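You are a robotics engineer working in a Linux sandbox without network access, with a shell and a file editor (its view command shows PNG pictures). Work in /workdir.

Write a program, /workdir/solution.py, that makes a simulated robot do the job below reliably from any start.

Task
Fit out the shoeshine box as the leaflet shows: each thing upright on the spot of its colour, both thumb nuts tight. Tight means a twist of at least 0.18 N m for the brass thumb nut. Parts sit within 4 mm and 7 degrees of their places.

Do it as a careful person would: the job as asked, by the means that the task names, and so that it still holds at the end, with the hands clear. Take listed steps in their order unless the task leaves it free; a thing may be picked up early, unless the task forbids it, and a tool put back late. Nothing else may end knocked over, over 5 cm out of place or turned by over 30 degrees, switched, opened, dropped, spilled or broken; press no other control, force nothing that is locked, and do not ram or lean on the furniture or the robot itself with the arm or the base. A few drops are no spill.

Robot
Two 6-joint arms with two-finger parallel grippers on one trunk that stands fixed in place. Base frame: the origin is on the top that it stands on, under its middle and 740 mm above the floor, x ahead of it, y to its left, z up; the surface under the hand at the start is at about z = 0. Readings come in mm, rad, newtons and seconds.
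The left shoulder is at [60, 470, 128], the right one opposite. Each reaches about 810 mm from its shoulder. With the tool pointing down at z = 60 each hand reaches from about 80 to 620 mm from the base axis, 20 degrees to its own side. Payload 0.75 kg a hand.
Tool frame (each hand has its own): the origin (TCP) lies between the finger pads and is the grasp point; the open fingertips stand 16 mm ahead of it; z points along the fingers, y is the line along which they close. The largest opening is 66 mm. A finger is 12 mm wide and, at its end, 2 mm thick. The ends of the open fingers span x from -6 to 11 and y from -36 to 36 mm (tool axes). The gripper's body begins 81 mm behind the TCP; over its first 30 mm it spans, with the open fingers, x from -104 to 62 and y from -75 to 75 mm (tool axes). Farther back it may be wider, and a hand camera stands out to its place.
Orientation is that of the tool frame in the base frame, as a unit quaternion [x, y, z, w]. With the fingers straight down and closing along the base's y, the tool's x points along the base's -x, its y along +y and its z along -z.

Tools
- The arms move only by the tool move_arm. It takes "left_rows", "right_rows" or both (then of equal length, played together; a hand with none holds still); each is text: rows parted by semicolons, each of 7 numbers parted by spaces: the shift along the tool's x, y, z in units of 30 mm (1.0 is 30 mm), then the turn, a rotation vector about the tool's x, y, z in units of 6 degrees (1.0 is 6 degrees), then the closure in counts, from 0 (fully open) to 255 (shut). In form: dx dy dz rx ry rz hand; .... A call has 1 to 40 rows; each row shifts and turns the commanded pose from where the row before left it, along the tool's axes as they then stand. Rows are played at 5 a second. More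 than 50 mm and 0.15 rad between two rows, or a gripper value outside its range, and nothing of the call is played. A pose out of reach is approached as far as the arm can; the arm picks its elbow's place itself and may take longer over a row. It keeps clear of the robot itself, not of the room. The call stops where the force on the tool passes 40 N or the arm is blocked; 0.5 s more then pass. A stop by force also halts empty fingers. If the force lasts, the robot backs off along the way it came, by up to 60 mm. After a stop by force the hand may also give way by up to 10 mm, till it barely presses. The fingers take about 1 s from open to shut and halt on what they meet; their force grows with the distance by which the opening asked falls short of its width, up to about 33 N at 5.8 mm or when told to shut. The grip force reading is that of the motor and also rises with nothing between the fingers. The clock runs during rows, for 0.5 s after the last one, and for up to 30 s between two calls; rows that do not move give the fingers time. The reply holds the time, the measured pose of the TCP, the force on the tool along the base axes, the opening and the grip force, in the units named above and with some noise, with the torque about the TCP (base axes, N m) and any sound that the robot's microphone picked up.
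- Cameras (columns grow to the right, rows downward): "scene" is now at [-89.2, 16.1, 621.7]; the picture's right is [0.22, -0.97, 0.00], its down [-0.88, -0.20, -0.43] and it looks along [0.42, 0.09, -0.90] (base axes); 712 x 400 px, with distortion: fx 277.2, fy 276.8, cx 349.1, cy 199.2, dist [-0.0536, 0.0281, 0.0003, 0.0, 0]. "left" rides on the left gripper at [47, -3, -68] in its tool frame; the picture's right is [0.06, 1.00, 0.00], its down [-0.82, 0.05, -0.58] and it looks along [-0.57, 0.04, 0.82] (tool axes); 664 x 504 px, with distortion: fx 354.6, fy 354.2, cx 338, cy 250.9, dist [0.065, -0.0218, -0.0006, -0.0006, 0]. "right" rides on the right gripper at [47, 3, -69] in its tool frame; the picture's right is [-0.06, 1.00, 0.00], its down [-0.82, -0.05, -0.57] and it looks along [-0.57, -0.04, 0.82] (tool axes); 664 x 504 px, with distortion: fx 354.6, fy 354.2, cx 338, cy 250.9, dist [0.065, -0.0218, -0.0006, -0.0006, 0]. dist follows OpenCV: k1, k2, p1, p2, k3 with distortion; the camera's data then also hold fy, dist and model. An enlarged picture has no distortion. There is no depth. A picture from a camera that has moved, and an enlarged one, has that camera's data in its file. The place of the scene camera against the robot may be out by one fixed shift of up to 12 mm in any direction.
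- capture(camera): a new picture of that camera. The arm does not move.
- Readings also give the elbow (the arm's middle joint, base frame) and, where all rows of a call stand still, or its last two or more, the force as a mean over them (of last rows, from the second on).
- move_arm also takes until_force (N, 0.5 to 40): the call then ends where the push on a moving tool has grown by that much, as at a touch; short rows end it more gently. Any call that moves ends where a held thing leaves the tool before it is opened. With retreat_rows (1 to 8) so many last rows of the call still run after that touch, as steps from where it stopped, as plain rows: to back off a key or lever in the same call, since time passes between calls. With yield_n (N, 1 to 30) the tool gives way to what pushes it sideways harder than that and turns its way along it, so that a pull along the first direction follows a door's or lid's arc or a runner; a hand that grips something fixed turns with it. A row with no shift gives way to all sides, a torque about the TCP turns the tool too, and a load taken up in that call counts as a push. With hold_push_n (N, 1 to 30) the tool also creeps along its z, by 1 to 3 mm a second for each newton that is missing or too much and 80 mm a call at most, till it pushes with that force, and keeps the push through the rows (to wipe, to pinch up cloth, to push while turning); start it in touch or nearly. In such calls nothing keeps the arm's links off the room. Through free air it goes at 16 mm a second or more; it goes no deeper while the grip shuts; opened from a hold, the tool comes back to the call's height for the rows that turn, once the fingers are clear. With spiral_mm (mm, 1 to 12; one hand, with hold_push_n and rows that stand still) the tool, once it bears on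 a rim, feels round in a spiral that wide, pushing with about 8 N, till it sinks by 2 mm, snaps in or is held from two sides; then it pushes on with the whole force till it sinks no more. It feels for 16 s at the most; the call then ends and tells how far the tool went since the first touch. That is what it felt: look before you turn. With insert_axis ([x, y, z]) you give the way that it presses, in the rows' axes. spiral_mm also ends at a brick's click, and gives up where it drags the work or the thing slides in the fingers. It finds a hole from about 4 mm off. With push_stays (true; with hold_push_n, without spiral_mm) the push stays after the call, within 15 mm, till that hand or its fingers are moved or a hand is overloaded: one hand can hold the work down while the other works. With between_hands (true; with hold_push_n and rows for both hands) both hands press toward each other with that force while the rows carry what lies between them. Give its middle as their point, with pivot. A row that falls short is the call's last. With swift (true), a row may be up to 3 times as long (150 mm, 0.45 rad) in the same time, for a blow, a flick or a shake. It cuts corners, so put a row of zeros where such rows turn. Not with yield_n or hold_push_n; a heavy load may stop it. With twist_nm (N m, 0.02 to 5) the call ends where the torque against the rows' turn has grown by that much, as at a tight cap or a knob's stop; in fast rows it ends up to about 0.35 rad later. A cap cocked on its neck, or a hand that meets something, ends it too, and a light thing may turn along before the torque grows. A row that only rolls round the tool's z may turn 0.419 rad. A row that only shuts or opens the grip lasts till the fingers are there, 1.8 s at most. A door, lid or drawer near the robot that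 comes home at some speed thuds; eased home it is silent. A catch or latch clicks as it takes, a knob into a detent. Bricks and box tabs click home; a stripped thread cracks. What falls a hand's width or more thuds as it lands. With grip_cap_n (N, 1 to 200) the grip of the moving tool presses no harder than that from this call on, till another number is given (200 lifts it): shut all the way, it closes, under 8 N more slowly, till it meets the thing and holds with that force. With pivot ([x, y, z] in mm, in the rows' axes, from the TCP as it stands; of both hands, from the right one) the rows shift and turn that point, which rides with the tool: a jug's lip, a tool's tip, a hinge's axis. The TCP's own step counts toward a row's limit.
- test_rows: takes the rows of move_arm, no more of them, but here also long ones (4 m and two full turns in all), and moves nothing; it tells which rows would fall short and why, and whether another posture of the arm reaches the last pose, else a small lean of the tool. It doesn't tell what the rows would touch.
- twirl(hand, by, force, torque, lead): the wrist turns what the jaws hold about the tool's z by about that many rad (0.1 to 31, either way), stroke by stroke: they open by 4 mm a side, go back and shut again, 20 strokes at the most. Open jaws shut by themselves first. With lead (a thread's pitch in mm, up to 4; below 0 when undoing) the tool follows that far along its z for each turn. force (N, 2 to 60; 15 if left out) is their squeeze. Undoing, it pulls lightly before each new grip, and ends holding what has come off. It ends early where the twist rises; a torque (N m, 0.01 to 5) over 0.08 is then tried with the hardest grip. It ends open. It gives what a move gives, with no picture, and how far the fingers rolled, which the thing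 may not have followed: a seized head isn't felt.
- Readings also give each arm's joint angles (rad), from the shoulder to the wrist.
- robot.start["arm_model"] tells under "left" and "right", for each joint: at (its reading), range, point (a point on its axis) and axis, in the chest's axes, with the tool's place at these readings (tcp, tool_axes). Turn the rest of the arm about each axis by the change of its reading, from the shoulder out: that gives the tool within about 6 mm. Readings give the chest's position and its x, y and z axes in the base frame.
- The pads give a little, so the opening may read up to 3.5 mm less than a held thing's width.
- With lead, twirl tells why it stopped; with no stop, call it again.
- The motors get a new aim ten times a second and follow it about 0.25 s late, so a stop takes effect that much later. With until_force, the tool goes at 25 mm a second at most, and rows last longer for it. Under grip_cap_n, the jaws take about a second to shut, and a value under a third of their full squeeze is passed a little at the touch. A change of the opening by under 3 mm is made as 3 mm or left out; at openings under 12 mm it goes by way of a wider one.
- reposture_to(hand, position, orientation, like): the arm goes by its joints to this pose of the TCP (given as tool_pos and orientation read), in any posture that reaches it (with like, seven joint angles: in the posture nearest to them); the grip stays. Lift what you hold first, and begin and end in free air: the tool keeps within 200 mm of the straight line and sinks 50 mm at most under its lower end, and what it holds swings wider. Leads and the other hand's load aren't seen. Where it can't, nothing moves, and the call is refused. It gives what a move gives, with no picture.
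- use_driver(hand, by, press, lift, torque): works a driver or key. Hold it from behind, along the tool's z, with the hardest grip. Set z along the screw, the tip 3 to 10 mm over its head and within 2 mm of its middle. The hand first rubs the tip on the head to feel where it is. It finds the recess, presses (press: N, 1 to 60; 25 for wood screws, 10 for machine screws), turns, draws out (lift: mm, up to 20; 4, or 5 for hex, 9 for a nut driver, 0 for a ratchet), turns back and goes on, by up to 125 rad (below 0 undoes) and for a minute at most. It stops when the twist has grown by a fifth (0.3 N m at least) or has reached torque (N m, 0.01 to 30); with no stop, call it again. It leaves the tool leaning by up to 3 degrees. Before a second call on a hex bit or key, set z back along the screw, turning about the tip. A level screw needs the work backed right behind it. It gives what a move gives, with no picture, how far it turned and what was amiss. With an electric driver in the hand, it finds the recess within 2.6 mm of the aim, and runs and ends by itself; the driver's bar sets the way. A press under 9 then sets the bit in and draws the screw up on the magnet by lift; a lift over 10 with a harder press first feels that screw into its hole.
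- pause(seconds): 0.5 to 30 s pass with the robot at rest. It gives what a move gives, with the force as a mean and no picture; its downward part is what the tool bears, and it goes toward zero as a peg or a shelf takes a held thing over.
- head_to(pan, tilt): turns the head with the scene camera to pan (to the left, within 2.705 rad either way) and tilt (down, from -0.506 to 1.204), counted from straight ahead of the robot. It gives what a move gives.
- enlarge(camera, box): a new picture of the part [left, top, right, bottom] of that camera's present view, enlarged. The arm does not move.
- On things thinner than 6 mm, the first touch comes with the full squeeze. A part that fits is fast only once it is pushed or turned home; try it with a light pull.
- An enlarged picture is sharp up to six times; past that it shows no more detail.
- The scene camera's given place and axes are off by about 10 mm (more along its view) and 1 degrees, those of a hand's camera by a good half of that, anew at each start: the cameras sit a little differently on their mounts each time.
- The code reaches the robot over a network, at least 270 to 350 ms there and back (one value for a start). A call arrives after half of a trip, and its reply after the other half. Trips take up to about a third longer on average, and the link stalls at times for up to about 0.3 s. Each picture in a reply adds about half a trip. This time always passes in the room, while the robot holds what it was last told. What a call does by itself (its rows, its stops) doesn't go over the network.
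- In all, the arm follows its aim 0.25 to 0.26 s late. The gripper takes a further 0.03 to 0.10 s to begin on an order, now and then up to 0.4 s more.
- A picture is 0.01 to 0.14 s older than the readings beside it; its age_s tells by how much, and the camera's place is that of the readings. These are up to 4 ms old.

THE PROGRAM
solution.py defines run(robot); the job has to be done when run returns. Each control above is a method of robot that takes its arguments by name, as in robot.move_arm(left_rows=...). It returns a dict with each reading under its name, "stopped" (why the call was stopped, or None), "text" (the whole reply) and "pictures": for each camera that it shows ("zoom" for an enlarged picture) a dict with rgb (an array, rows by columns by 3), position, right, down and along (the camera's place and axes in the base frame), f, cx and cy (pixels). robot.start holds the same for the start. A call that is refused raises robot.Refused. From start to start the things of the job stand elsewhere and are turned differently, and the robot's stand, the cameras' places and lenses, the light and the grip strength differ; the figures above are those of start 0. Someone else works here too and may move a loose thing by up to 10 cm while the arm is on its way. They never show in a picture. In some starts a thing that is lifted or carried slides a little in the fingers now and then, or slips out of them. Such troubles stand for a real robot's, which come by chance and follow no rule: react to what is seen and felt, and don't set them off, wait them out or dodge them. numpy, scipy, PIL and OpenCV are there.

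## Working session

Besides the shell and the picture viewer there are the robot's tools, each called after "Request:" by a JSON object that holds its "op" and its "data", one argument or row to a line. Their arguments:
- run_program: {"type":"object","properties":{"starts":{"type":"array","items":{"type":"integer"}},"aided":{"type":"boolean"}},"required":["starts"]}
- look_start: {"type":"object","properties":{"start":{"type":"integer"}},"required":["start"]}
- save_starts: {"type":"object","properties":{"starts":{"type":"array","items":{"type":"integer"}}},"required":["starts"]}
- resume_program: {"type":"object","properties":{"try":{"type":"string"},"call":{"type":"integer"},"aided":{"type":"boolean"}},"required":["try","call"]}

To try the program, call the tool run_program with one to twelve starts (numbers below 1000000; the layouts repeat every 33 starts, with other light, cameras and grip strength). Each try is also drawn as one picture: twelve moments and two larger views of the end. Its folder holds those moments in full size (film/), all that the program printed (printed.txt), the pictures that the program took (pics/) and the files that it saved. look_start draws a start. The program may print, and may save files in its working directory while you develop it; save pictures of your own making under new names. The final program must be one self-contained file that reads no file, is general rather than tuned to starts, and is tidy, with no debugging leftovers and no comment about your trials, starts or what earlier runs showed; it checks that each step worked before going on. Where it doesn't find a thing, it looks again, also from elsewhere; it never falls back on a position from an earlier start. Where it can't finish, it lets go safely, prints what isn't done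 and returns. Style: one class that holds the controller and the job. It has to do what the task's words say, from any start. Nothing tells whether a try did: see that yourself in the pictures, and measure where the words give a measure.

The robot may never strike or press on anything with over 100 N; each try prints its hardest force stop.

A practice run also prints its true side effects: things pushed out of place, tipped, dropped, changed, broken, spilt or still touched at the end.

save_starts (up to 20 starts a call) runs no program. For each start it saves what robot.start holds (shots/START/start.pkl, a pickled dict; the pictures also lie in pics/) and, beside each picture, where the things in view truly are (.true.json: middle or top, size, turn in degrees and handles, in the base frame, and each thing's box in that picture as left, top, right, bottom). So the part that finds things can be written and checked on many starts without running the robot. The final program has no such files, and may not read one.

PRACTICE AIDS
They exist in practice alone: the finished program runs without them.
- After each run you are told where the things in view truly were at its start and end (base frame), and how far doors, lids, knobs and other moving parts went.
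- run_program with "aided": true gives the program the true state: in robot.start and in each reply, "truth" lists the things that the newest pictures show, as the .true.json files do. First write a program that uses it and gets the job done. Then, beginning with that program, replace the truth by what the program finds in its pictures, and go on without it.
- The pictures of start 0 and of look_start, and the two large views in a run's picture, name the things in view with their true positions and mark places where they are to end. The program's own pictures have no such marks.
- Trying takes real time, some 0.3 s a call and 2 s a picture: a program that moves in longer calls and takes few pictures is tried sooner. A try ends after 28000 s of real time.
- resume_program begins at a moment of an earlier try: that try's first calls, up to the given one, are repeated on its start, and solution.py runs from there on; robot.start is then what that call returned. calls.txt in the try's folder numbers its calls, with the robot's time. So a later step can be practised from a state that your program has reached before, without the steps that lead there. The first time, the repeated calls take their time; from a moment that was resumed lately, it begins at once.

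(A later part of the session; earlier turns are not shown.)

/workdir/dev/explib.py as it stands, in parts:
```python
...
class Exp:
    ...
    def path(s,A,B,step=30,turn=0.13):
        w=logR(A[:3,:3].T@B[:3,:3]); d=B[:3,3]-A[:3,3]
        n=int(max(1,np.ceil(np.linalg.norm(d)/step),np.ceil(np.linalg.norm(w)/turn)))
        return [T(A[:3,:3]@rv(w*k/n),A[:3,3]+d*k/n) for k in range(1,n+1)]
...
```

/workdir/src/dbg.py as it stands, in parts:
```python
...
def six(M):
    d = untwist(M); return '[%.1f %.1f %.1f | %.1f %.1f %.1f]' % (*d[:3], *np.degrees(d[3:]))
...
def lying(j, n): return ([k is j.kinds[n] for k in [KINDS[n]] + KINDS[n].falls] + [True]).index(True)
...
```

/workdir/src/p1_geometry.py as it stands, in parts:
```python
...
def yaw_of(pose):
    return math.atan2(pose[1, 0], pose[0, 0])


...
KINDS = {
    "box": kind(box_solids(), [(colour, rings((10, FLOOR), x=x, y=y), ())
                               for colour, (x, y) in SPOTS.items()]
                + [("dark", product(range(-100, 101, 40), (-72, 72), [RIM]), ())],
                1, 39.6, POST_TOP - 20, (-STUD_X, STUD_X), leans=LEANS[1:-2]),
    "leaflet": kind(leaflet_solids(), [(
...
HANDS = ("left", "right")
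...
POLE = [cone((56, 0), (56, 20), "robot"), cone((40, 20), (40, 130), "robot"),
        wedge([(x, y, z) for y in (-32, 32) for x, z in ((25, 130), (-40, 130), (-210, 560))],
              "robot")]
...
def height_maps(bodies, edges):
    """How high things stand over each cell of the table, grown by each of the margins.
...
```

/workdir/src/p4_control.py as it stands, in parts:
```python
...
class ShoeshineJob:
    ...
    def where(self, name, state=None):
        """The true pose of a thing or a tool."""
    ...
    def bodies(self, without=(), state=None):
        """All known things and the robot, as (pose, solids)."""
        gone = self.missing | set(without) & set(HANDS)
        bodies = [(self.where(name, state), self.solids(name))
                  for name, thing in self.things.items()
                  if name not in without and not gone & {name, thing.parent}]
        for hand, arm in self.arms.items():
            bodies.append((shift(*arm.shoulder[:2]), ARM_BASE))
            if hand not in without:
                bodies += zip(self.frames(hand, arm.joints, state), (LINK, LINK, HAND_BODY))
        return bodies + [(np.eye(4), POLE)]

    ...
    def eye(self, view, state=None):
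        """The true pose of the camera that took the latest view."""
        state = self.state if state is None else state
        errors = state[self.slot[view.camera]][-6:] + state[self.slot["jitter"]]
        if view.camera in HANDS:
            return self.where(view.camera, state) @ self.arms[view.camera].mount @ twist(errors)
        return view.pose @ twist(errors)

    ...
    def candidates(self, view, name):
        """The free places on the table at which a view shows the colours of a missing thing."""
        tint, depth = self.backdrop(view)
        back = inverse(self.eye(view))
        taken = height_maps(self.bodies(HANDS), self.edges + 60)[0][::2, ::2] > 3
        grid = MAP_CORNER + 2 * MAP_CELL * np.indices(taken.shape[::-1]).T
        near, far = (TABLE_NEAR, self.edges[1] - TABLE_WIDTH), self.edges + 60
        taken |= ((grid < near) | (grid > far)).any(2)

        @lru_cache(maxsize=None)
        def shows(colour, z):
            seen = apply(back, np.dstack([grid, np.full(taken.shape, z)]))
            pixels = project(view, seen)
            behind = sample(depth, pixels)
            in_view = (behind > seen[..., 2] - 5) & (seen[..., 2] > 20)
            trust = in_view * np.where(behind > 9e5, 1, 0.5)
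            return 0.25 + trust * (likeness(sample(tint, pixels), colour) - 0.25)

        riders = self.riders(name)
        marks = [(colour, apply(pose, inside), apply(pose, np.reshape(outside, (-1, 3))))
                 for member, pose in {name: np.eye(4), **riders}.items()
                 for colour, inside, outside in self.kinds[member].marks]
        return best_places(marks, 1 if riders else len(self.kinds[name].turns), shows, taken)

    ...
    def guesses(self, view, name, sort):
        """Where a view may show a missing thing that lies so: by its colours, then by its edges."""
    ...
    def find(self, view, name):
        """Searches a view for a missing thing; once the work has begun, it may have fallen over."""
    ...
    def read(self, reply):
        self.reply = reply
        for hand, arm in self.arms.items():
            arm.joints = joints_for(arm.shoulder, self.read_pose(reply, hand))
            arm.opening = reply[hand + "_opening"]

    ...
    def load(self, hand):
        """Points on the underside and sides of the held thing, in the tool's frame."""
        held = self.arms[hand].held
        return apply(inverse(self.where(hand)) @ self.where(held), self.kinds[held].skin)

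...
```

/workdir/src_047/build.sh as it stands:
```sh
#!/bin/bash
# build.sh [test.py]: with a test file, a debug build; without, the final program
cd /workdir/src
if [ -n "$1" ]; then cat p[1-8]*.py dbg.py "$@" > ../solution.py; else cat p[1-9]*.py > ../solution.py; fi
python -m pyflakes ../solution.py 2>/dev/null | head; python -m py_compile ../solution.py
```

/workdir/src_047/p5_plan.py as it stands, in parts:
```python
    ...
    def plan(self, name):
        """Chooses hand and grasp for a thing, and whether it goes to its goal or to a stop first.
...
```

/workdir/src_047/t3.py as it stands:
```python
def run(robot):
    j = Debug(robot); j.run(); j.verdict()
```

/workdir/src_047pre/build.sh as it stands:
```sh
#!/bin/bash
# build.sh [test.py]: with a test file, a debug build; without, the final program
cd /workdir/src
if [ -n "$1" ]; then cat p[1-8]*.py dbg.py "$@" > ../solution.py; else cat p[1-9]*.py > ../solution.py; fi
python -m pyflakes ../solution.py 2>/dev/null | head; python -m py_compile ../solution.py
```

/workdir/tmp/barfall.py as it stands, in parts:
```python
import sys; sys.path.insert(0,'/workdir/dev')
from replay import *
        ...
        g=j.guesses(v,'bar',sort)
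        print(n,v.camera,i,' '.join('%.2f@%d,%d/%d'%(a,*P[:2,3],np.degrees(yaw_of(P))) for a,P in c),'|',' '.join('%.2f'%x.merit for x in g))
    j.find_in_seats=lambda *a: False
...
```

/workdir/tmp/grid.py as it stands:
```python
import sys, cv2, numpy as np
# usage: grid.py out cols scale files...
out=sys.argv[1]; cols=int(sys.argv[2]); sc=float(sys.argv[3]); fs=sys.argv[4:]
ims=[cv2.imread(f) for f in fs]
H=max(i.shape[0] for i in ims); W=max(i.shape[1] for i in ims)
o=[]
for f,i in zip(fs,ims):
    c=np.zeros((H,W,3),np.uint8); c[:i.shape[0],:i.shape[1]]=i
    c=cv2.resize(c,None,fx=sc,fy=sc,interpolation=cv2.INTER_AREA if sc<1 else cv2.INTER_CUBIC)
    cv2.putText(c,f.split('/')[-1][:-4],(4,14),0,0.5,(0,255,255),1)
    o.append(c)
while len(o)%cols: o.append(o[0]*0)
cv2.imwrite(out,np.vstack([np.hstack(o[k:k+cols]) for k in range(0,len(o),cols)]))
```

Request:
{"op": "run_program", "data": {
  "starts": [125,232,241,243,245,253],
  "aided": true
}}

```text
start 125: the program ran to its end; ended at 1944 s after 802 calls; force stops 0; side effects: none; picture: runs/049_start125/film.png
truly, at the start (base frame, mm): shoeshine box middle [282.0, -21.0, 74.0], turned -88.0 degrees; long divider middle [188.0, 270.0, 34.0], turned -75.0 degrees; short divider middle [121.0, 252.0, 34.0], turned -75.0 degrees; short divider middle [155.0, 261.0, 34.0], turned -75.0 degrees; blue cleaner bottle middle [423.0, -483.0, 48.0], turned 46.0 degrees; white whitener bottle middle [141.0, -237.0, 48.0], turned -98.0 degrees; yellow dauber brush middle [402.0, -119.0, 39.0], turned -173.0 degrees; black cream jar middle [228.0, -497.0, 28.0], turned -121.0 degrees; red cream jar middle [285.0, -281.0, 28.0], turned 112.0 degrees; green cream jar middle [432.0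, -269.0, 28.0], turned -103.0 degrees; bridge bar middle [115.0, -41.0, 12.0], turned -106.0 degrees; green footrest middle [401.0, 247.0, 11.0], turned -90.0 degrees; brass thumb nut middle [71.0, -319.0, 8.0], turned -105.0 degrees; brass thumb nut middle [273.0, -409.0, 8.0], turned -127.0 degrees; leaflet middle [572.0, -22.0, 133.0], turned -90.0 degrees; wooden divider holder middle [155.0, 261.0, 13.0], turned -75.0 degrees
truly, at the end (base frame, mm): shoeshine box middle [281.0, -20.0, 74.0], turned -87.0 degrees; long divider middle [281.0, -20.0, 33.0], turned -87.0 degrees; short divider middle [283.0, -59.0, 33.0], turned 3.0 degrees; short divider middle [279.0, 19.0, 33.0], turned 3.0 degrees; blue cleaner bottle middle [314.0, 61.0, 59.0], turned 141.0 degrees; white whitener bottle middle [316.0, -18.0, 59.0], turned -110.0 degrees; yellow dauber brush middle [320.0, -97.0, 50.0], turned -170.0 degrees; black cream jar middle [243.0, 57.0, 39.0], turned -13.0 degrees; red cream jar middle [247.0, -23.0, 39.0], turned -141.0 degrees; green cream jar middle [252.0, -101.0, 39.0], turned 170.0 degrees; bridge bar middle [281.0, -20.0, 133.0], turned -87.0 degrees; green footrest middle [282.0, -21.0, 145.0], turned -87.0 degrees; brass thumb nut middle [287.0, -146.0, 142.0], turned -167.0 degrees; brass thumb nut middle [275.0, 106.0, 142.0], turned -157.0 degrees; wooden divider holder middle [153.0, 261.0, 13.0], turned -75.0 degrees
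The box is fitted out.

start 232: the program ran to its end; ended at 2308 s after 970 calls; force stops 0; side effects: none; picture: runs/049_start232/film.png
truly, at the start (base frame, mm): shoeshine box middle [419.0, -5.0, 74.0], turned 91.0 degrees; long divider middle [246.0, 321.0, 34.0], turned -59.0 degrees; short divider middle [186.0, 285.0, 34.0], turned -59.0 degrees; short divider middle [216.0, 303.0, 34.0], turned -59.0 degrees; blue cleaner bottle middle [329.0, -273.0, 48.0], turned 150.0 degrees; white whitener bottle middle [202.0, -455.0, 48.0], turned 78.0 degrees; yellow dauber brush middle [22.0, -327.0, 39.0], turned 104.0 degrees; black cream jar middle [166.0, -259.0, 28.0], turned -67.0 degrees; red cream jar middle [249.0, -162.0, 28.0], turned 160.0 degrees; green cream jar middle [444.0, -229.0, 28.0], turned 82.0 degrees; bridge bar middle [153.0, 10.0, 12.0], turned -92.0 degrees; green footrest middle [426.0, 338.0, 11.0], turned 13.0 degrees; brass thumb nut middle [244.0, -22.0, 8.0], turned 61.0 degrees; brass thumb nut middle [365.0, -427.0, 8.0], turned -13.0 degrees; leaflet middle [628.0, -7.0, 133.0], turned -92.0 degrees; wooden divider holder middle [216.0, 303.0, 13.0], turned -59.0 degrees
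truly, at the end (base frame, mm): shoeshine box middle [415.0, -6.0, 74.0], turned 90.0 degrees; long divider middle [415.0, -6.0, 33.0], turned -90.0 degrees; short divider middle [415.0, 32.0, 33.0], turned 0.0 degrees; short divider middle [415.0, -46.0, 33.0], turned 0.0 degrees; blue cleaner bottle middle [380.0, -84.0, 59.0], turned -165.0 degrees; white whitener bottle middle [381.0, -6.0, 59.0], turned -102.0 degrees; yellow dauber brush middle [380.0, 72.0, 50.0], turned -58.0 degrees; black cream jar middle [452.0, -85.0, 39.0], turned -97.0 degrees; red cream jar middle [450.0, -8.0, 39.0], turned 146.0 degrees; green cream jar middle [451.0, 74.0, 39.0], turned 33.0 degrees; bridge bar middle [416.0, -7.0, 133.0], turned -90.0 degrees; green footrest middle [416.0, -6.0, 145.0], turned 90.0 degrees; brass thumb nut middle [415.0, 120.0, 142.0], turned 93.0 degrees; brass thumb nut middle [416.0, -132.0, 142.0], turned -12.0 degrees; wooden divider holder middle [211.0, 301.0, 13.0], turned -59.0 degrees
Setback: the right hand fell short: stopped in row 5 (right hand): the held thing left the tool; the commanded pose is now the measured one
The box is fitted out.

start 241: the program ran to its end; ended at 1878 s after 796 calls; force stops 0; side effects: none; picture: runs/049_start241/film.png
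truly, at the start (base frame, mm): shoeshine box middle [337.0, -67.0, 74.0], turned -89.0 degrees; long divider middle [221.0, 264.0, 34.0], turned -85.0 degrees; short divider middle [151.0, 258.0, 34.0], turned -85.0 degrees; short divider middle [186.0, 261.0, 34.0], turned -85.0 degrees; blue cleaner bottle middle [316.0, -408.0, 48.0], turned -170.0 degrees; white whitener bottle middle [184.0, -264.0, 48.0], turned 138.0 degrees; yellow dauber brush middle [319.0, -252.0, 39.0], turned 134.0 degrees; black cream jar middle [472.0, -186.0, 28.0], turned 86.0 degrees; red cream jar middle [458.0, -96.0, 28.0], turned 174.0 degrees; green cream jar middle [463.0, -380.0, 28.0], turned -161.0 degrees; bridge bar middle [185.0, -26.0, 12.0], turned -81.0 degrees; green footrest middle [355.0, 268.0, 11.0], turned -67.0 degrees; brass thumb nut middle [238.0, -378.0, 8.0], turned 8.0 degrees; brass thumb nut middle [388.0, -297.0, 8.0], turned -108.0 degrees; wooden divider holder middle [186.0, 261.0, 13.0], turned -85.0 degrees; leaflet middle [624.0, -64.0, 133.0], turned -93.0 degrees
truly, at the end (base frame, mm): shoeshine box middle [334.0, -68.0, 74.0], turned -89.0 degrees; long divider middle [334.0, -68.0, 33.0], turned -89.0 degrees; short divider middle [333.0, -29.0, 33.0], turned 1.0 degrees; short divider middle [335.0, -107.0, 33.0], turned 1.0 degrees; blue cleaner bottle middle [369.0, 12.0, 59.0], turned -110.0 degrees; white whitener bottle middle [368.0, -69.0, 59.0], turned 140.0 degrees; yellow dauber brush middle [369.0, -148.0, 50.0], turned 150.0 degrees; black cream jar middle [297.0, 9.0, 39.0], turned 102.0 degrees; red cream jar middle [297.0, -69.0, 39.0], turned -156.0 degrees; green cream jar middle [300.0, -149.0, 39.0], turned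 155.0 degrees; bridge bar middle [333.0, -69.0, 133.0], turned -89.0 degrees; green footrest middle [333.0, -68.0, 145.0], turned -89.0 degrees; brass thumb nut middle [336.0, -194.0, 142.0], turned 2.0 degrees; brass thumb nut middle [332.0, 58.0, 142.0], turned -71.0 degrees; wooden divider holder middle [175.0, 263.0, 13.0], turned -85.0 degrees
Setback: the nut 2 is not where it was
The box is fitted out.

start 243: the program ran to its end; ended at 2468 s after 913 calls; force stops 0; side effects: none; picture: runs/049_start243/film.png
truly, at the start (base frame, mm): shoeshine box middle [337.0, -31.0, 74.0], turned -92.0 degrees; long divider middle [228.0, 233.0, 34.0], turned -110.0 degrees; short divider middle [162.0, 256.0, 34.0], turned -110.0 degrees; short divider middle [195.0, 244.0, 34.0], turned -110.0 degrees; blue cleaner bottle middle [327.0, -272.0, 48.0], turned 136.0 degrees; white whitener bottle middle [322.0, -521.0, 48.0], turned -122.0 degrees; yellow dauber brush middle [395.0, -286.0, 39.0], turned 55.0 degrees; black cream jar middle [114.0, -239.0, 28.0], turned 108.0 degrees; red cream jar middle [460.0, -105.0, 28.0], turned 104.0 degrees; green cream jar middle [202.0, -334.0, 28.0], turned -57.0 degrees; bridge bar middle [152.0, -38.0, 12.0], turned -63.0 degrees; green footrest middle [370.0, 310.0, 11.0], turned 123.0 degrees; brass thumb nut middle [347.0, -426.0, 8.0], turned 174.0 degrees; brass thumb nut middle [533.0, -352.0, 8.0], turned 18.0 degrees; wooden divider holder middle [195.0, 244.0, 13.0], turned -110.0 degrees
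truly, at the end (base frame, mm): shoeshine box middle [335.0, -32.0, 74.0], turned -91.0 degrees; long divider middle [335.0, -32.0, 33.0], turned -91.0 degrees; short divider middle [336.0, 7.0, 33.0], turned -1.0 degrees; short divider middle [334.0, -71.0, 33.0], turned -1.0 degrees; blue cleaner bottle middle [372.0, 46.0, 59.0], turned -149.0 degrees; white whitener bottle middle [370.0, -31.0, 59.0], turned -48.0 degrees; yellow dauber brush middle [368.0, -113.0, 50.0], turned 99.0 degrees; black cream jar middle [300.0, 48.0, 39.0], turned 62.0 degrees; red cream jar middle [299.0, -33.0, 39.0], turned 119.0 degrees; green cream jar middle [300.0, -110.0, 39.0], turned -148.0 degrees; bridge bar middle [66.0, -75.0, 12.0], turned -63.0 degrees; green footrest middle [370.0, 310.0, 11.0], turned 123.0 degrees; brass thumb nut middle [347.0, -426.0, 8.0], turned 174.0 degrees; brass thumb nut middle [533.0, -352.0, 8.0], turned 18.0 degrees; wooden divider holder middle [188.0, 248.0, 13.0], turned -109.0 degrees
Setback: the bar is not where it was
Setback: the bar is not to be found
Setback: the bar is not to be found
Setback: the bar is not to be found
Setback: the bar is not to be found
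Setback: the bar is not to be found
Setback: the bar is not to be found
Setback: the bar is not to be found
Setback: the bar is not to be found
Setback: the bar is not to be found
Setback: the bar is not to be found
Setback: the bar is not to be found
Not done: bar, nut 1, nut 2, footrest

start 245: the program ran to its end; ended at 2020 s after 834 calls; force stops 0; side effects: none; picture: runs/049_start245/film.png
truly, at the start (base frame, mm): shoeshine box middle [325.0, -41.0, 74.0], turned -91.0 degrees; long divider middle [373.0, 230.0, 34.0], turned -85.0 degrees; short divider middle [303.0, 223.0, 34.0], turned -85.0 degrees; short divider middle [338.0, 226.0, 34.0], turned -85.0 degrees; blue cleaner bottle middle [428.0, -263.0, 48.0], turned -124.0 degrees; white whitener bottle middle [345.0, -318.0, 48.0], turned -86.0 degrees; yellow dauber brush middle [541.0, -367.0, 39.0], turned 124.0 degrees; black cream jar middle [148.0, -319.0, 28.0], turned -175.0 degrees; red cream jar middle [328.0, -406.0, 28.0], turned -36.0 degrees; green cream jar middle [280.0, -248.0, 28.0], turned -18.0 degrees; bridge bar middle [214.0, -30.0, 12.0], turned -90.0 degrees; green footrest middle [488.0, 289.0, 11.0], turned -57.0 degrees; brass thumb nut middle [179.0, -453.0, 8.0], turned 38.0 degrees; brass thumb nut middle [152.0, -29.0, 8.0], turned -83.0 degrees; wooden divider holder middle [338.0, 226.0, 13.0], turned -85.0 degrees; leaflet middle [617.0, -30.0, 133.0], turned -90.0 degrees
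truly, at the end (base frame, mm): shoeshine box middle [323.0, -41.0, 74.0], turned -90.0 degrees; long divider middle [322.0, -41.0, 33.0], turned -90.0 degrees; short divider middle [322.0, -80.0, 33.0], turned 0.0 degrees; short divider middle [322.0, -2.0, 33.0], turned 0.0 degrees; blue cleaner bottle middle [358.0, 38.0, 59.0], turned -95.0 degrees; white whitener bottle middle [357.0, -42.0, 59.0], turned -56.0 degrees; yellow dauber brush middle [357.0, -120.0, 50.0], turned -160.0 degrees; black cream jar middle [288.0, 37.0, 39.0], turned 139.0 degrees; red cream jar middle [289.0, -42.0, 39.0], turned -80.0 degrees; green cream jar middle [285.0, -120.0, 39.0], turned 102.0 degrees; bridge bar middle [323.0, -41.0, 133.0], turned -90.0 degrees; green footrest middle [323.0, -41.0, 145.0], turned -90.0 degrees; brass thumb nut middle [322.0, -167.0, 142.0], turned 76.0 degrees; brass thumb nut middle [323.0, 85.0, 142.0], turned -102.0 degrees; wooden divider holder middle [324.0, 230.0, 13.0], turned -85.0 degrees
Setback: the right hand fell short: stopped in row 5 (right hand): the held thing left the tool; the commanded pose is now the measured one
The box is fitted out.

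start 253: the program ran to its end; ended at 2021 s after 839 calls; force stops 0; side effects: none; picture: runs/049_start253/film.png
truly, at the start (base frame, mm): shoeshine box middle [345.0, -10.0, 74.0], turned -83.0 degrees; long divider middle [286.0, 304.0, 34.0], turned -75.0 degrees; short divider middle [219.0, 286.0, 34.0], turned -75.0 degrees; short divider middle [252.0, 295.0, 34.0], turned -75.0 degrees; blue cleaner bottle middle [342.0, -393.0, 48.0], turned 164.0 degrees; white whitener bottle middle [490.0, -369.0, 48.0], turned -148.0 degrees; yellow dauber brush middle [364.0, -233.0, 39.0], turned -78.0 degrees; black cream jar middle [253.0, -322.0, 28.0], turned 41.0 degrees; red cream jar middle [126.0, -84.0, 28.0], turned -117.0 degrees; green cream jar middle [139.0, -310.0, 28.0], turned 22.0 degrees; bridge bar middle [201.0, -97.0, 12.0], turned -88.0 degrees; green footrest middle [445.0, 287.0, 11.0], turned -102.0 degrees; brass thumb nut middle [480.0, -128.0, 8.0], turned -102.0 degrees; brass thumb nut middle [404.0, -429.0, 8.0], turned 57.0 degrees; wooden divider holder middle [252.0, 295.0, 13.0], turned -75.0 degrees; leaflet middle [616.0, 27.0, 133.0], turned -92.0 degrees
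truly, at the end (base frame, mm): shoeshine box middle [340.0, -18.0, 74.0], turned -82.0 degrees; long divider middle [341.0, -18.0, 33.0], turned -82.0 degrees; short divider middle [335.0, 20.0, 33.0], turned 8.0 degrees; short divider middle [346.0, -57.0, 33.0], turned 8.0 degrees; blue cleaner bottle middle [364.0, 66.0, 59.0], turned -98.0 degrees; white whitener bottle middle [375.0, -12.0, 59.0], turned -110.0 degrees; yellow dauber brush middle [387.0, -92.0, 50.0], turned -39.0 degrees; black cream jar middle [295.0, 54.0, 39.0], turned 49.0 degrees; red cream jar middle [306.0, -24.0, 39.0], turned -123.0 degrees; green cream jar middle [316.0, -100.0, 39.0], turned 60.0 degrees; bridge bar middle [341.0, -18.0, 133.0], turned -82.0 degrees; green footrest middle [341.0, -18.0, 145.0], turned -82.0 degrees; brass thumb nut middle [358.0, -143.0, 142.0], turned 172.0 degrees; brass thumb nut middle [323.0, 107.0, 142.0], turned 69.0 degrees; wooden divider holder middle [243.0, 295.0, 13.0], turned -75.0 degrees
The box is fitted out.
```

```bash
cd /workdir; grep -E "VERDICT|TROUBLE|MISPL|REVOK|ACCEPT|SLID|FALLEN" runs/049_*/log.txt | sed 's/([-0-9. ]*)//g' | cut -c1-230; grep -n "draw_out" runs/049_*/log.txt | cut -c1-220
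```

```text
runs/049_start125/log.txt:MISPLACED blue bottle [3.2 0.8 0.1 | 0.2 -0.1 -179.7]
runs/049_start125/log.txt:VERDICT t1943 long div 1.0/0, short div 1 1.0/0, short div 2 1.0/0, brush 1.0, white 1.0, blue 2.4, green 2.1, red 1.8, black 1.5, bar 0.0/0, nut 1 0.6, nut 2 0.6, footrest 1.4/0
runs/049_start232/log.txt:MISPLACED blue bottle [-2.6 0.2 -0.1 | -0.0 -0.0 -29.8]
runs/049_start232/log.txt:MISPLACED red jar [-2.5 0.3 0.2 | 0.1 -0.1 -105.1]
runs/049_start232/log.txt:ACCEPTED {'red jar'}
runs/049_start232/log.txt:TROUBLE 580 the right hand fell short: stopped in row 5 (right hand): the held thing left the tool; the commanded pose is now the measured one
runs/049_start232/log.txt:VERDICT t2307 long div 1.0/0, short div 1 1.4/0, short div 2 1.4/0, brush 1.4, white 1.4, blue 1.4, green 1.7, red 2.2, black 2.2, bar 1.4/0, nut 1 0.0, nut 2 1.0, footrest 1.0/0
runs/049_start241/log.txt:TROUBLE 646 the nut 2 is not where it was
runs/049_start241/log.txt:VERDICT t1877 long div 1.0/0, short div 1 1.0/0, short div 2 1.0/0, brush 2.3, white 2.1, blue 1.8, green 1.8, red 2.3, black 1.8, bar 1.4/0, nut 1 0.2, nut 2 0.2, footrest 1.0/0
runs/049_start243/log.txt:MISPLACED white bottle [1.3 -3.5 0.0 | 0.2 -0.2 165.2]
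runs/049_start243/log.txt:MISPLACED blue bottle [2.8 -2.5 0.0 | -0.0 -0.1 105.2]
runs/049_start243/log.txt:MISPLACED red jar [1.6 -1.8 0.2 | 0.1 -0.1 105.0]
runs/049_start243/log.txt:ACCEPTED {'red jar'}
runs/049_start243/log.txt:TROUBLE 558 the bar is not where it was
runs/049_start243/log.txt:VERDICT t2467 long div 1.0/0, short div 1 1.0/0, short div 2 1.0/0, brush 1.8, white 1.9, blue 1.2, green 1.7, red 2.1, black 1.8, bar 298.5/28!!, nut 1 300.0!!, nut 2 309.3!!, footrest 369.0/146!!
runs/049_start245/log.txt:TROUBLE 433 the right hand fell short: stopped in row 5 (right hand): the held thing left the tool; the commanded pose is now the measured one
runs/049_start245/log.txt:VERDICT t2019 long div 1.4/0, short div 1 1.4/0, short div 2 1.4/0, brush 1.4, white 1.7, blue 1.0, green 3.2, red 1.7, black 1.4, bar 0.0/0, nut 1 1.0, nut 2 0.0, footrest 0.0/0
runs/049_start253/log.txt:VERDICT t2020 long div 1.4/0, short div 1 1.3/0, short div 2 1.2/0, brush 1.8, white 1.5, blue 1.4, green 1.5, red 1.6, black 1.8, bar 1.0/0, nut 1 0.5, nut 2 0.6, footrest 1.0/0
runs/049_start125/log.txt:272:  310 draw_out 0.0/0.0(6) 3.4/0.1(-2) 2.4/2.9(-3) 1.4/7.2(-3) 2.9/9.5(-4) 1.2/17.3(-3)
runs/049_start125/log.txt:274:  315 draw_out 1.2/17.3(-3) 0.6/23.4(-5) 0.4/30.8(-5) 1.2/37.4(-4) 0.5/47.4(-4)
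runs/049_start232/log.txt:183:  180 draw_out 0.0/0.0(3) 0.3/-0.0(1) 1.6/0.8(-2) 2.2/5.4(-3) 1.7/9.4(-3) 1.3/11.4(-4) 1.1/19.0(-3)
runs/049_start232/log.txt:185:  185 draw_out 1.1/19.0(-3) 1.2/23.2(-4) 0.5/31.5(-4) 1.7/40.8(-3) 1.8/46.3(-3)
runs/049_start232/log.txt:387:  426 draw_out 0.0/0.0(5) 3.2/0.6(-2) 2.8/3.1(-3) 2.1/6.9(-3) 1.9/10.8(-4) 1.0/16.6(-4)
runs/049_start232/log.txt:389:  431 draw_out 1.0/16.6(-4) 0.8/23.1(-4) 0.5/30.1(-4) 0.5/40.1(-4) 0.6/45.2(-4)
runs/049_start241/log.txt:141:  153 draw_out 0.0/0.0(4) 1.5/0.8(-1) 1.8/1.4(-3) 1.8/4.8(-3) 1.5/11.9(-4) 1.1/16.5(-4)
runs/049_start241/log.txt:143:  158 draw_out 1.1/16.5(-4) 1.0/24.1(-3) 1.1/31.5(-3) 0.3/38.0(-3) 0.5/46.4(-3)
runs/049_start243/log.txt:142:  154 draw_out 0.0/0.0(3) 1.2/1.1(-3) 2.0/1.8(-4) 2.2/4.2(-4) 1.7/10.2(-4) 1.4/15.7(-3)
runs/049_start243/log.txt:144:  159 draw_out 1.4/15.7(-3) 1.7/23.4(-4) 1.4/27.3(-4) 2.1/39.2(-3) 1.9/44.2(-3)
runs/049_start243/log.txt:296:  334 draw_out 0.0/0.0(3) 2.2/-0.2(-0) 3.7/3.0(-3) 2.0/5.0(-4) 1.7/8.0(-4) 1.3/15.2(-5)
runs/049_start243/log.txt:298:  339 draw_out 1.2/15.2(-5) 0.6/22.9(-4) 0.7/30.5(-4) 0.6/38.5(-5) 0.7/44.8(-4)
runs/049_start243/log.txt:354:  419 draw_out 0.0/0.0(2) 3.9/0.9(-3) 0.9/3.4(-3) 1.0/10.3(-2) 0.9/9.8(-3) 0.9/16.6(-3)
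runs/049_start243/log.txt:356:  424 draw_out 0.9/16.6(-3) 1.3/21.8(-4) 1.2/32.3(-4) 1.2/38.4(-4) 0.6/45.0(-4)
runs/049_start245/log.txt:144:  154 draw_out 0.0/0.0(4) 1.6/2.1(-2) 1.6/3.3(-4) 1.8/4.9(-4) 1.7/9.8(-3) 1.5/16.9(-4)
runs/049_start245/log.txt:146:  159 draw_out 1.5/16.9(-4) 1.1/22.3(-4) 0.9/31.1(-3) 0.7/38.1(-4) 1.2/45.7(-3)
runs/049_start253/log.txt:156:  143 draw_out 0.0/0.0(5) 1.8/0.9(-2) 1.8/7.2(-1) 1.6/7.9(-3) 1.6/10.2(-3) 1.5/14.7(-3)
runs/049_start253/log.txt:158:  148 draw_out 1.5/14.7(-3) 1.2/20.0(-4) 1.3/27.7(-5) 0.7/36.4(-4) 0.8/44.2(-4)
```

```bash
cd /workdir; n=$(grep -n "PLAN bar" runs/049_start243/log.txt | head -1 | cut -d: -f1); sed -n "$n,+75p" runs/049_start243/log.txt | cut -c1-220
```

```text
== 553 t1363 PLAN bar right cost 0.3 direct True grasp [-13.1 0.0 20.0 | 0.0 170.3 0.0]
   555 right sees bar: True  1.00 n161 s1.4   OFF 3.3 0.8 -0.4 yaw 0.1
  556 opening 44.0 -> 45.1 force 0.0
   558 right sees bar: False  0.00 n200 s0.0  // 0.00 n200 s0.1 [-0.0 0.3 0.0 | 0.0 -0.0 -0.0]  OFF 89.3 37.8 -0.4 yaw 0.1
TROUBLE 558 the bar is not where it was
RECOVER 558
  559 opening 51.1 -> 51.8 force 0.0
  561 opening 66.0 -> 65.9 force 0.2
RECOVER 562
   563 scene seeks bar/0: 0.47@116,-160 0.31@124,-196 0.30@432,-12
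      guesses   |  0.52 n314 s1.4  // 0.34 n334 s3.1 [
   566 scene seeks bar/1: 0.50@108,-160 0.49@100,-164 0.43@88,-84 0.41@76,-72 0.39@84,-104
      guesses   |  0.24 n297 s0.9  // 0.23 n301 s0.8 [ // 0.37 n225 s1.1 [ // 0.51 n223 s1.7 [ // 0.33 n246 s1.1 [
   571 scene seeks bar/2: 0.49@120,-156 0.47@104,-164 0.35@100,-104 0.34@120,-188 0.33@436,-12
      guesses   |  0.27 n312 s2.5 [ // 0.43 n319 s1.9 [ // 0.27 n259 s2.2 [ // 0.17 n340 s1.9 [
   NOT FOUND bar 0.27 n312 s2.5 [-11.7 -5.9 -0.0 | 0.0 -0.0 -3.0] // 0.43 n319 s1.9 [8.1 -4.4 -0.0 | -0.0 0.0 3.0] // 0.27 n259 s2.2 [-0.6 -9.2 -0.0 | -0.0 -0.0 12.0] // 0.17 n340 s1.9 [-0.6 7.9 0.0 | 0.0 -0.0 9.0]
   577 scene sees box: True  0.93 n863 s0.7   OFF 3.9 1.4 -0.6 yaw 0.0
RECOVER 577
   579 right sees right fingers: True  1.00 n95 s1.2   
   579 right sees box: True  0.92 n334 s0.8   OFF 3.9 1.3 -0.6 yaw 0.0
   579 right seeks bar/0: 0.49@112,-168 0.38@132,-208 0.33@100,-96 0.31@108,-64 0.30@140,-64
      guesses   |  0.41 n159 s2.2 [ // 0.32 n184 s1.2 [ // 0.47 n81 s5.1 [3 // 0.39 n87 s5.6 [0 // 0.38 n59 s1.1 [2
   579 right seeks bar/1: 0.51@108,-172 0.46@96,-176 0.40@128,-188 0.39@96,-64 0.38@88,-76
      guesses   |  0.25 n159 s1.4  // 0.24 n162 s1.5 [ // 0.17 n190 s0.3 [ // 0.26 n74 s1.1 [0 // 0.32 n76 s2.3 [7
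   579 right seeks bar/2: 0.47@100,-160 0.40@108,-168 0.39@116,-192 0.37@100,-68 0.36@108,-120
      guesses   |  0.30 n142 s1.1  // 0.29 n168 s1.4 [ // 0.23 n160 s1.1 [ // 0.31 n78 s0.2 [0 // 0.27 n141 s3.4 [
   NOT FOUND bar 0.30 n142 s1.1  // 0.29 n168 s1.4 [1.7 6.3 -0.0 | -0.0 -0.0 0.1] // 0.23 n160 s1.1 [1.1 -5.2 -0.1 | -0.0 0.0 -0.1] // 0.31 n78 s0.2 [0.5 0.7 -0.0 | 0.0 0.0 -0.5] // 0.27 n141 s3.4 [4.0 -15.1 -0.0 | -0.0 
   581 right sees right fingers: True  0.96 n95 s1.0   
   581 right sees box: True  0.90 n279 s1.2   OFF 4.0 1.4 -0.6 yaw 0.0
   581 right seeks bar/0: 
      guesses   |  
   581 right seeks bar/1: 
      guesses   |  
   581 right seeks bar/2: 
      guesses   |  
   NOT FOUND bar 
   583 right sees right fingers: True  1.00 n97 s0.4   
   583 right sees box: True  0.76 n13 s1.3   OFF 4.0 1.5 -0.6 yaw 0.0
   583 right seeks bar/0: 
      guesses   |  
   583 right seeks bar/1: 
      guesses   |  
   583 right seeks bar/2: 
      guesses   |  
   NOT FOUND bar 
   585 right sees right fingers: True  0.99 n87 s0.6   
   585 right sees box: True  0.91 n187 s1.1   OFF 4.0 1.6 -0.6 yaw 0.1
   585 right seeks bar/0: 0.54@112,-168 0.38@132,-208 0.33@96,-136 0.30@92,-100
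      guesses   |  0.46 n172 s2.3 [ // 0.37 n162 s1.0 [ // 0.50 n151 s0.9 [ // 0.23 n132 s5.3 [
   585 right seeks bar/1: 0.48@108,-172 0.47@100,-152 0.44@108,-140 0.43@128,-192 0.39@80,-84
      guesses   |  0.21 n184 s1.2  // 0.18 n178 s0.7 [ // 0.22 n166 s0.5 [ // 0.13 n191 s1.5 [ // 0.28 n144 s1.9 [
   585 right seeks bar/2: 0.52@108,-172 0.50@104,-168 0.42@136,-184 0.40@128,-216 0.36@104,-124
      guesses   |  0.37 n174 s1.7 [ // 0.11 n181 s1.1 [ // 0.15 n181 s1.8 [ // 0.32 n155 s1.8 [ // 0.18 n156 s1.9 [
   NOT FOUND bar 0.37 n174 s1.7 [8.7 -2.8 -0.1 | 0.0 0.0 -2.8] // 0.11 n181 s1.1 [-0.9 4.9 0.0 | 0.0 -0.0 -7.5] // 0.15 n181 s1.8 [-6.8 -1.9 0.0 | 0.0 0.0 -11.8] // 0.32 n155 s1.8 [-7.4 -4.7 -0.0 | 0.0 0.0 0.1] // 0.18 n
   588 left sees left fingers: True  0.99 n83 s0.3   
   588 left sees box: True  0.81 n277 s0.6   OFF 4.0 1.6 -0.6 yaw 0.1
   588 left seeks bar/0: 
      guesses   |  
   588 left seeks bar/1: 
      guesses   |  
   588 left seeks bar/2: 
      guesses   |  
   NOT FOUND bar 
   590 left sees left fingers: True  1.00 n88 s0.6   
   590 left sees box: None    OFF 4.0 1.6 -0.6 yaw 0.1
   590 left seeks bar/0: 
      guesses   |  
   590 left seeks bar/1: 
      guesses   |  
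   590 left seeks bar/2: 
      guesses   |  
   NOT FOUND bar 
   593 left sees left fingers: True  1.00 n82 s0.5   
   593 left sees box: True  0.94 n199 s1.6 [-0.2 0.6 0.3 | 0.1 -0.0 0.0]  OFF 4.2 1.5 -0.6 yaw 0.0
   593 left seeks bar/0: 0.50@116,-148 0.40@128,-180 0.32@88,-60 0.30@100,-112
      guesses   |  0.48 n175 s1.4  // 0.49 n176 s3.2 [ // 0.87 n131 s6.7 [ // 0.22 n162 s3.3 [
```

```bash
cd /workdir; ls -ld --time-style=full-iso runs/049_*; ls -l --time-style=full-iso runs/049_*/log.txt runs/049_*/v00[0-4]*.jpg | awk '{print $7,$9}'; nproc; uptime; ls runs/049_start243/v56* runs/049_start243/v59*; python tmp/grid.py tmp/g.png 2 0.9 runs/049_start243/v562_scene.jpg runs/049_start243/v563_scene.jpg runs/049_start243/v593_left.jpg runs/049_start243/v585_right.jpg
```

```text
drwxr-xr-x 4 agent agent 20480 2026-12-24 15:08:54.715749987 +0000 runs/049_start125
drwxr-xr-x 4 agent agent 20480 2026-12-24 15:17:56.207766730 +0000 runs/049_start232
drwxr-xr-x 4 agent agent 16384 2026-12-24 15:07:52.019748049 +0000 runs/049_start241
drwxr-xr-x 4 agent agent 28672 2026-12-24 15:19:14.259769143 +0000 runs/049_start243
drwxr-xr-x 4 agent agent 20480 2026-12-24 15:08:44.519749672 +0000 runs/049_start245
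drwxr-xr-x 4 agent agent 20480 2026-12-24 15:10:19.879752621 +0000 runs/049_start253
15:07:30.959747398 runs/049_start125/log.txt
14:20:40.948869905 runs/049_start125/v004_scene.jpg
15:16:17.059763664 runs/049_start232/log.txt
14:20:41.128665055 runs/049_start232/v004_scene.jpg
15:06:24.619745347 runs/049_start241/log.txt
14:20:33.943660299 runs/049_start241/v004_scene.jpg
15:17:28.167765863 runs/049_start243/log.txt
14:20:36.077857040 runs/049_start243/v004_scene.jpg
15:07:15.543746921 runs/049_start245/log.txt
14:20:58.921128778 runs/049_start245/v004_scene.jpg
15:08:57.955750088 runs/049_start253/log.txt
14:21:00.308948780 runs/049_start253/v004_scene.jpg
2
 15:20:23 up 18:34,  0 users,  load average: 0.28, 0.29, 0.38
runs/049_start243/v563_scene.jpg
runs/049_start243/v564_scene.jpg
runs/049_start243/v565_scene.jpg
runs/049_start243/v566_scene.jpg
runs/049_start243/v567_scene.jpg
runs/049_start243/v568_scene.jpg
runs/049_start243/v569_scene.jpg
runs/049_start243/v590_left.jpg
runs/049_start243/v593_left.jpg
runs/049_start243/v596_scene.jpg
runs/049_start243/v597_scene.jpg
runs/049_start243/v598_scene.jpg
runs/049_start243/v599_scene.jpg[ WARN:0@0.009] global loadsave.cpp:275 findDecoder imread_('runs/049_start243/v562_scene.jpg'): can't open/read file: check file path/integrity
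Traceback (most recent call last):
  File "/workdir/tmp/grid.py", line 5, in <module>
    H=max(i.shape[0] for i in ims); W=max(i.shape[1] for i in ims)
  File "/workdir/tmp/grid.py", line 5, in <genexpr>
    H=max(i.shape[0] for i in ims); W=max(i.shape[1] for i in ims)
          ^^^^^^^
AttributeError: 'NoneType' object has no attribute 'shape'
```

```bash
cd /workdir; python tmp/grid.py tmp/g.png 2 0.8 runs/049_start243/v563_scene.jpg runs/049_start243/v593_left.jpg runs/049_start243/v585_right.jpg runs/049_start243/v579_right.jpg; grep -n -E "^   593|^   596" -A2 runs/049_start243/log.txt | cut -c1-260 | head -30
```

```text
530:   593 left sees left fingers: True  1.00 n82 s0.5   
531:   593 left sees box: True  0.94 n199 s1.6 [-0.2 0.6 0.3 | 0.1 -0.0 0.0]  OFF 4.2 1.5 -0.6 yaw 0.0
532:   593 left seeks bar/0: 0.50@116,-148 0.40@128,-180 0.32@88,-60 0.30@100,-112
533-      guesses   |  0.48 n175 s1.4  // 0.49 n176 s3.2 [ // 0.87 n131 s6.7 [ // 0.22 n162 s3.3 [
534:   593 left seeks bar/1: 0.47@108,-136 0.46@84,-76 0.46@132,-148 0.44@112,-116 0.44@84,-48
535-      guesses   |  0.32 n154 s0.7  // 0.34 n160 s0.5 [ // 0.28 n156 s1.7 [ // 0.30 n141 s0.8 [ // 0.35 n157 s1.3 [
536:   593 left seeks bar/2: 0.49@128,-156 0.48@100,-140 0.43@84,-84 0.42@128,-180 0.38@92,-68
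537-      guesses   |  0.49 n91 s2.8 [- // 0.51 n140 s2.1 [ // 0.41 n136 s2.6 [ // 0.39 n149 s1.4 [ // 0.45 n101 s3.5 [
538-   NOT FOUND bar 0.49 n91 s2.8 [-18.1 -6.0 0.1 | -0.0 -0.0 0.1] // 0.51 n140 s2.1 [9.1 -9.7 -0.1 | -0.0 0.0 9.2] // 0.41 n136 s2.6 [18.8 3.2 -0.0 | -0.0 0.0 10.6] // 0.39 n149 s1.4 [11.4 -5.4 -0.1 | -0.0 0.0 -5.8] // 0.45 n101 s3.5 [-15.5 -12.8 -0.0 | 0.0 
--
541:   596 scene seeks bar/0: 0.47@112,-160 0.30@128,-204
542-      guesses   |  0.54 n307 s2.4 [ // 0.32 n334 s3.1 [
543-   598 scene seeks bar/1: 0.50@100,-164 0.50@108,-160 0.45@88,-84 0.42@76,-72 0.39@84,-104
```

View /workdir/tmp/g.png

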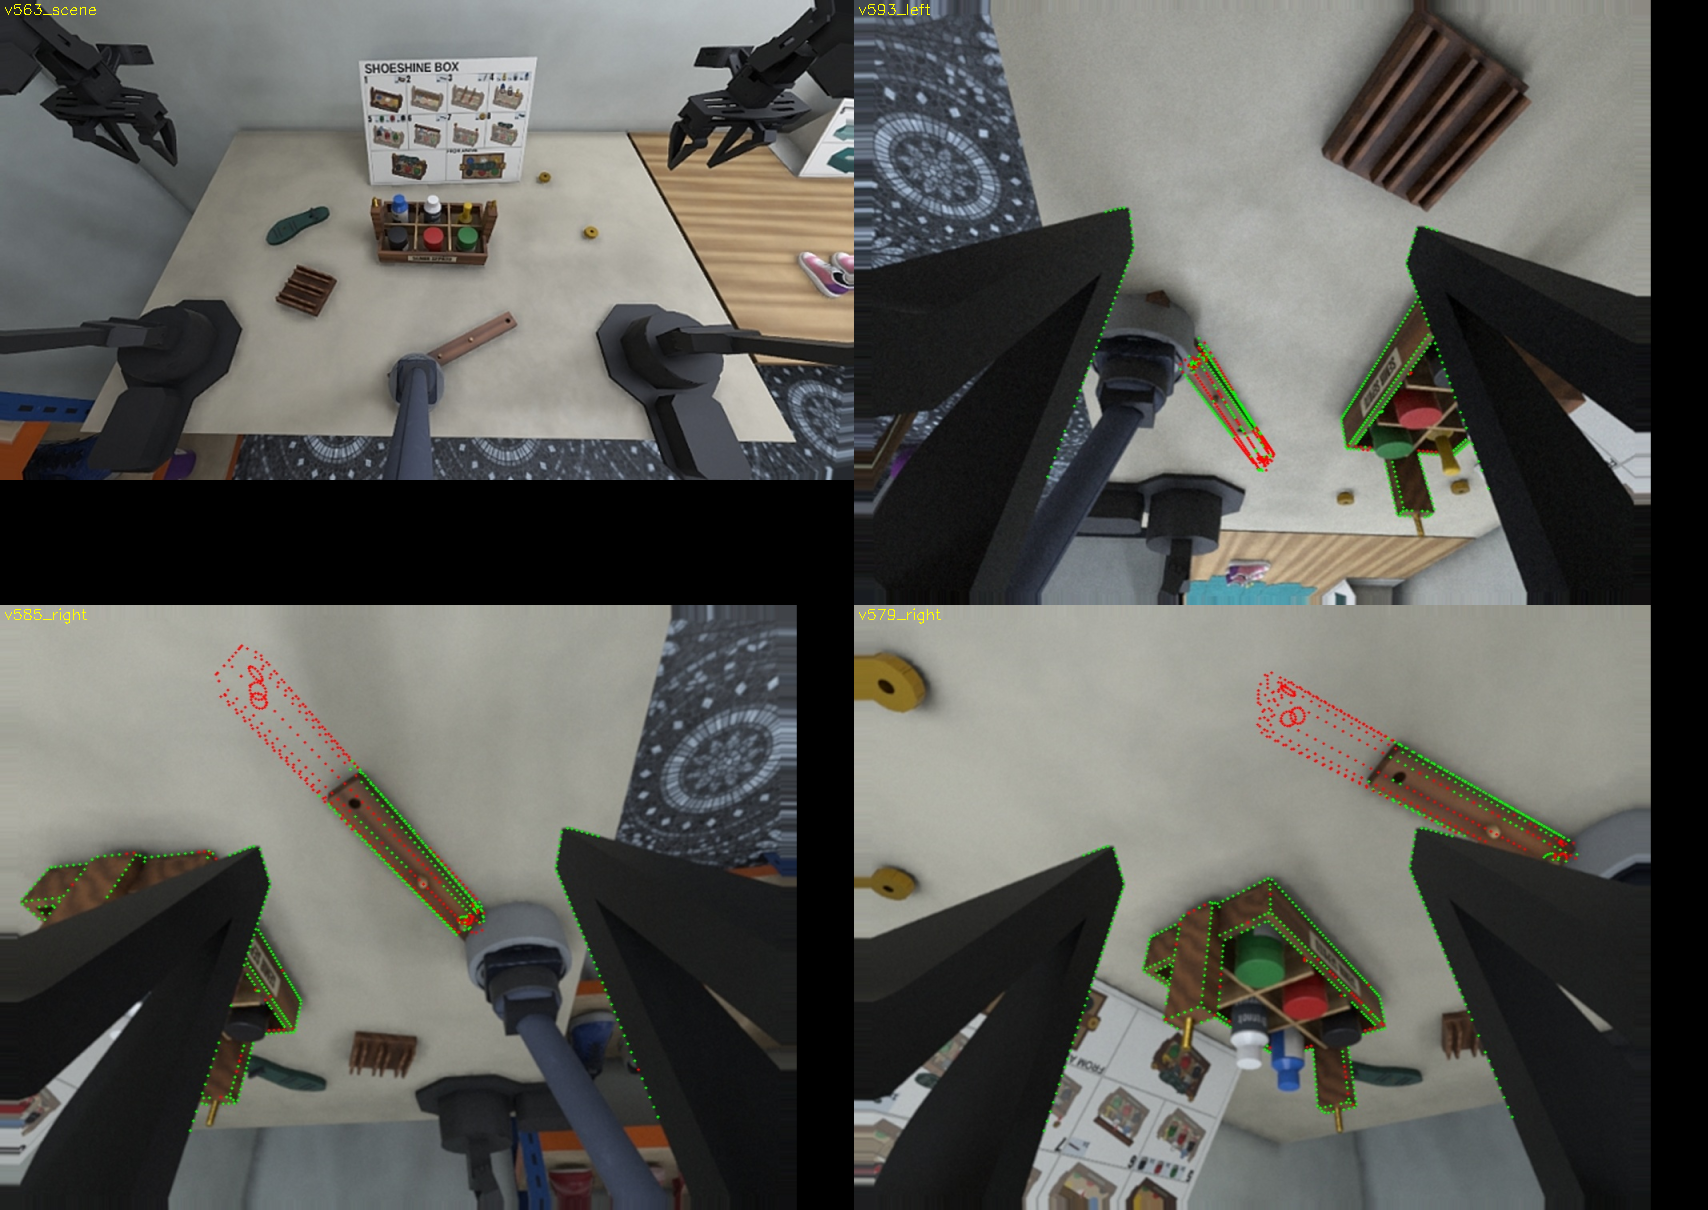

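```bash
cd /workdir; python - <<'E'
import re
p='src/p4_control.py'; s=open(p).read()
s=s.replace('''        """All known things and the robot, as (pose, solids)."""''','''        """All known things, the arms and the pole that bears the head, as (pose, solids)."""''')
s=s.replace('''        return bodies + [(np.eye(4), POLE)]''','''        return bodies + [(np.eye(4), POLE)] * ("pole" not in without)''')
s=s.replace('''        taken = height_maps(self.bodies(HANDS), self.edges + 60)[0][::2, ::2] > 3''','''        taken = height_maps(self.bodies(("pole", *HANDS)), self.edges + 60)[0][::2, ::2] > 3''')
open(p,'w').write(s)
E
src/build.sh t3.py
cat > tmp/barpole.py <<'E'
import sys; sys.path.insert(0,'/workdir/dev')
from replay import *
import time
run='049_start243'
for n in (563, 579, 585, 593):
    j,v = load(run,n)
    if v.camera=='scene':
        j.overview=v
        def zoom(*names, j=j):
            j2,v2=load(run,569); return v2
        j.zoom=zoom
    j.missing.add('bar')
    for i,sort in enumerate([KINDS['bar']]+KINDS['bar'].falls):
        j.kinds['bar']=sort
        c=j.candidates(v,'bar')
        g=j.guesses(v,'bar',sort)
        print(n,v.camera,i,' '.join('%.2f@%d,%d/%d'%(a,*P[:2,3],np.degrees(yaw_of(P))) for a,P in c),'|',' '.join('%.2f'%x.merit for x in g))
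    j.find_in_seats=lambda *a: False
    j.find(v,'bar')
    if 'bar' not in j.missing:
        print(lying(j,'bar'), six(j.where('bar')))
        p=j.plan('bar'); print(p.hand,p.cost,six(p.grasp),bool(p.rights),p.seats,len(p.places))
E
python tmp/barpole.py
```

```text
563 scene 0 0.57@76,-76/114 0.48@92,-116/119 0.47@116,-160/117 0.37@48,-36/119 0.31@124,-196/111 | 1.57
563 scene 1 0.59@60,-76/114 0.59@72,-72/-66 0.53@100,-140/-66 0.52@80,-120/117 0.52@100,-108/-59 | 
563 scene 2 0.59@76,-72/-66 0.57@64,-76/117 0.52@100,-140/117 0.51@112,-136/-59 0.46@84,-104/-63 | 1.27
0 [69.6 -74.2 0.0 | 0.0 0.1 117.0]
right 0.7386726297996604 [-20.7 0.0 18.7 | 178.9 -0.0 19.8] False True 1
579 right 0 0.55@76,-104/117 0.50@100,-144/117 0.45@120,-188/117 0.42@60,-72/119 0.34@44,-40/117 | 1.41 1.38
579 right 1 0.55@56,-96/117 0.55@64,-88/-63 0.51@108,-172/-63 0.50@88,-132/-63 0.49@76,-136/117 | 
579 right 2 0.54@64,-92/117 0.50@96,-156/117 0.44@68,-88/-63 0.43@80,-124/119 0.42@100,-152/-63 | 
0 [69.1 -74.1 -0.0 | 0.0 0.0 117.1]
right 0.7396703885674221 [-20.7 0.0 18.7 | 178.9 -0.0 19.8] False True 1
585 right 0 0.61@68,-84/117 0.56@100,-148/117 0.49@84,-116/117 0.43@124,-188/119 0.38@60,-48/111 | 1.60
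585 right 1 0.56@64,-88/-63 0.52@72,-76/117 0.51@64,-116/117 0.51@84,-128/-63 0.50@100,-144/114 | 
585 right 2 0.56@56,-76/117 0.54@68,-96/-63 0.54@72,-108/117 0.53@80,-64/-66 0.53@88,-140/117 | 
0 [69.4 -73.9 -0.0 | 0.0 0.0 117.1]
right 0.7398892143133804 [-20.7 0.0 18.7 | 178.9 -0.0 19.8] False True 1
593 left 0 0.58@76,-68/117 0.56@96,-108/117 0.50@116,-148/117 0.42@132,-180/117 0.38@60,-36/117 | 1.51
593 left 1 0.53@80,-72/117 0.53@100,-84/-63 0.52@84,-52/-63 0.51@100,-112/117 0.48@120,-132/-66 | 
593 left 2 0.58@96,-88/-63 0.57@76,-52/-63 0.56@80,-64/117 0.52@104,-112/117 0.50@128,-156/-63 | 
0 [70.3 -75.3 -0.0 | 0.0 -0.0 117.1]
right 0.740109097267378 [-20.7 0.0 18.7 | 178.9 -0.0 19.8] False True 1
```

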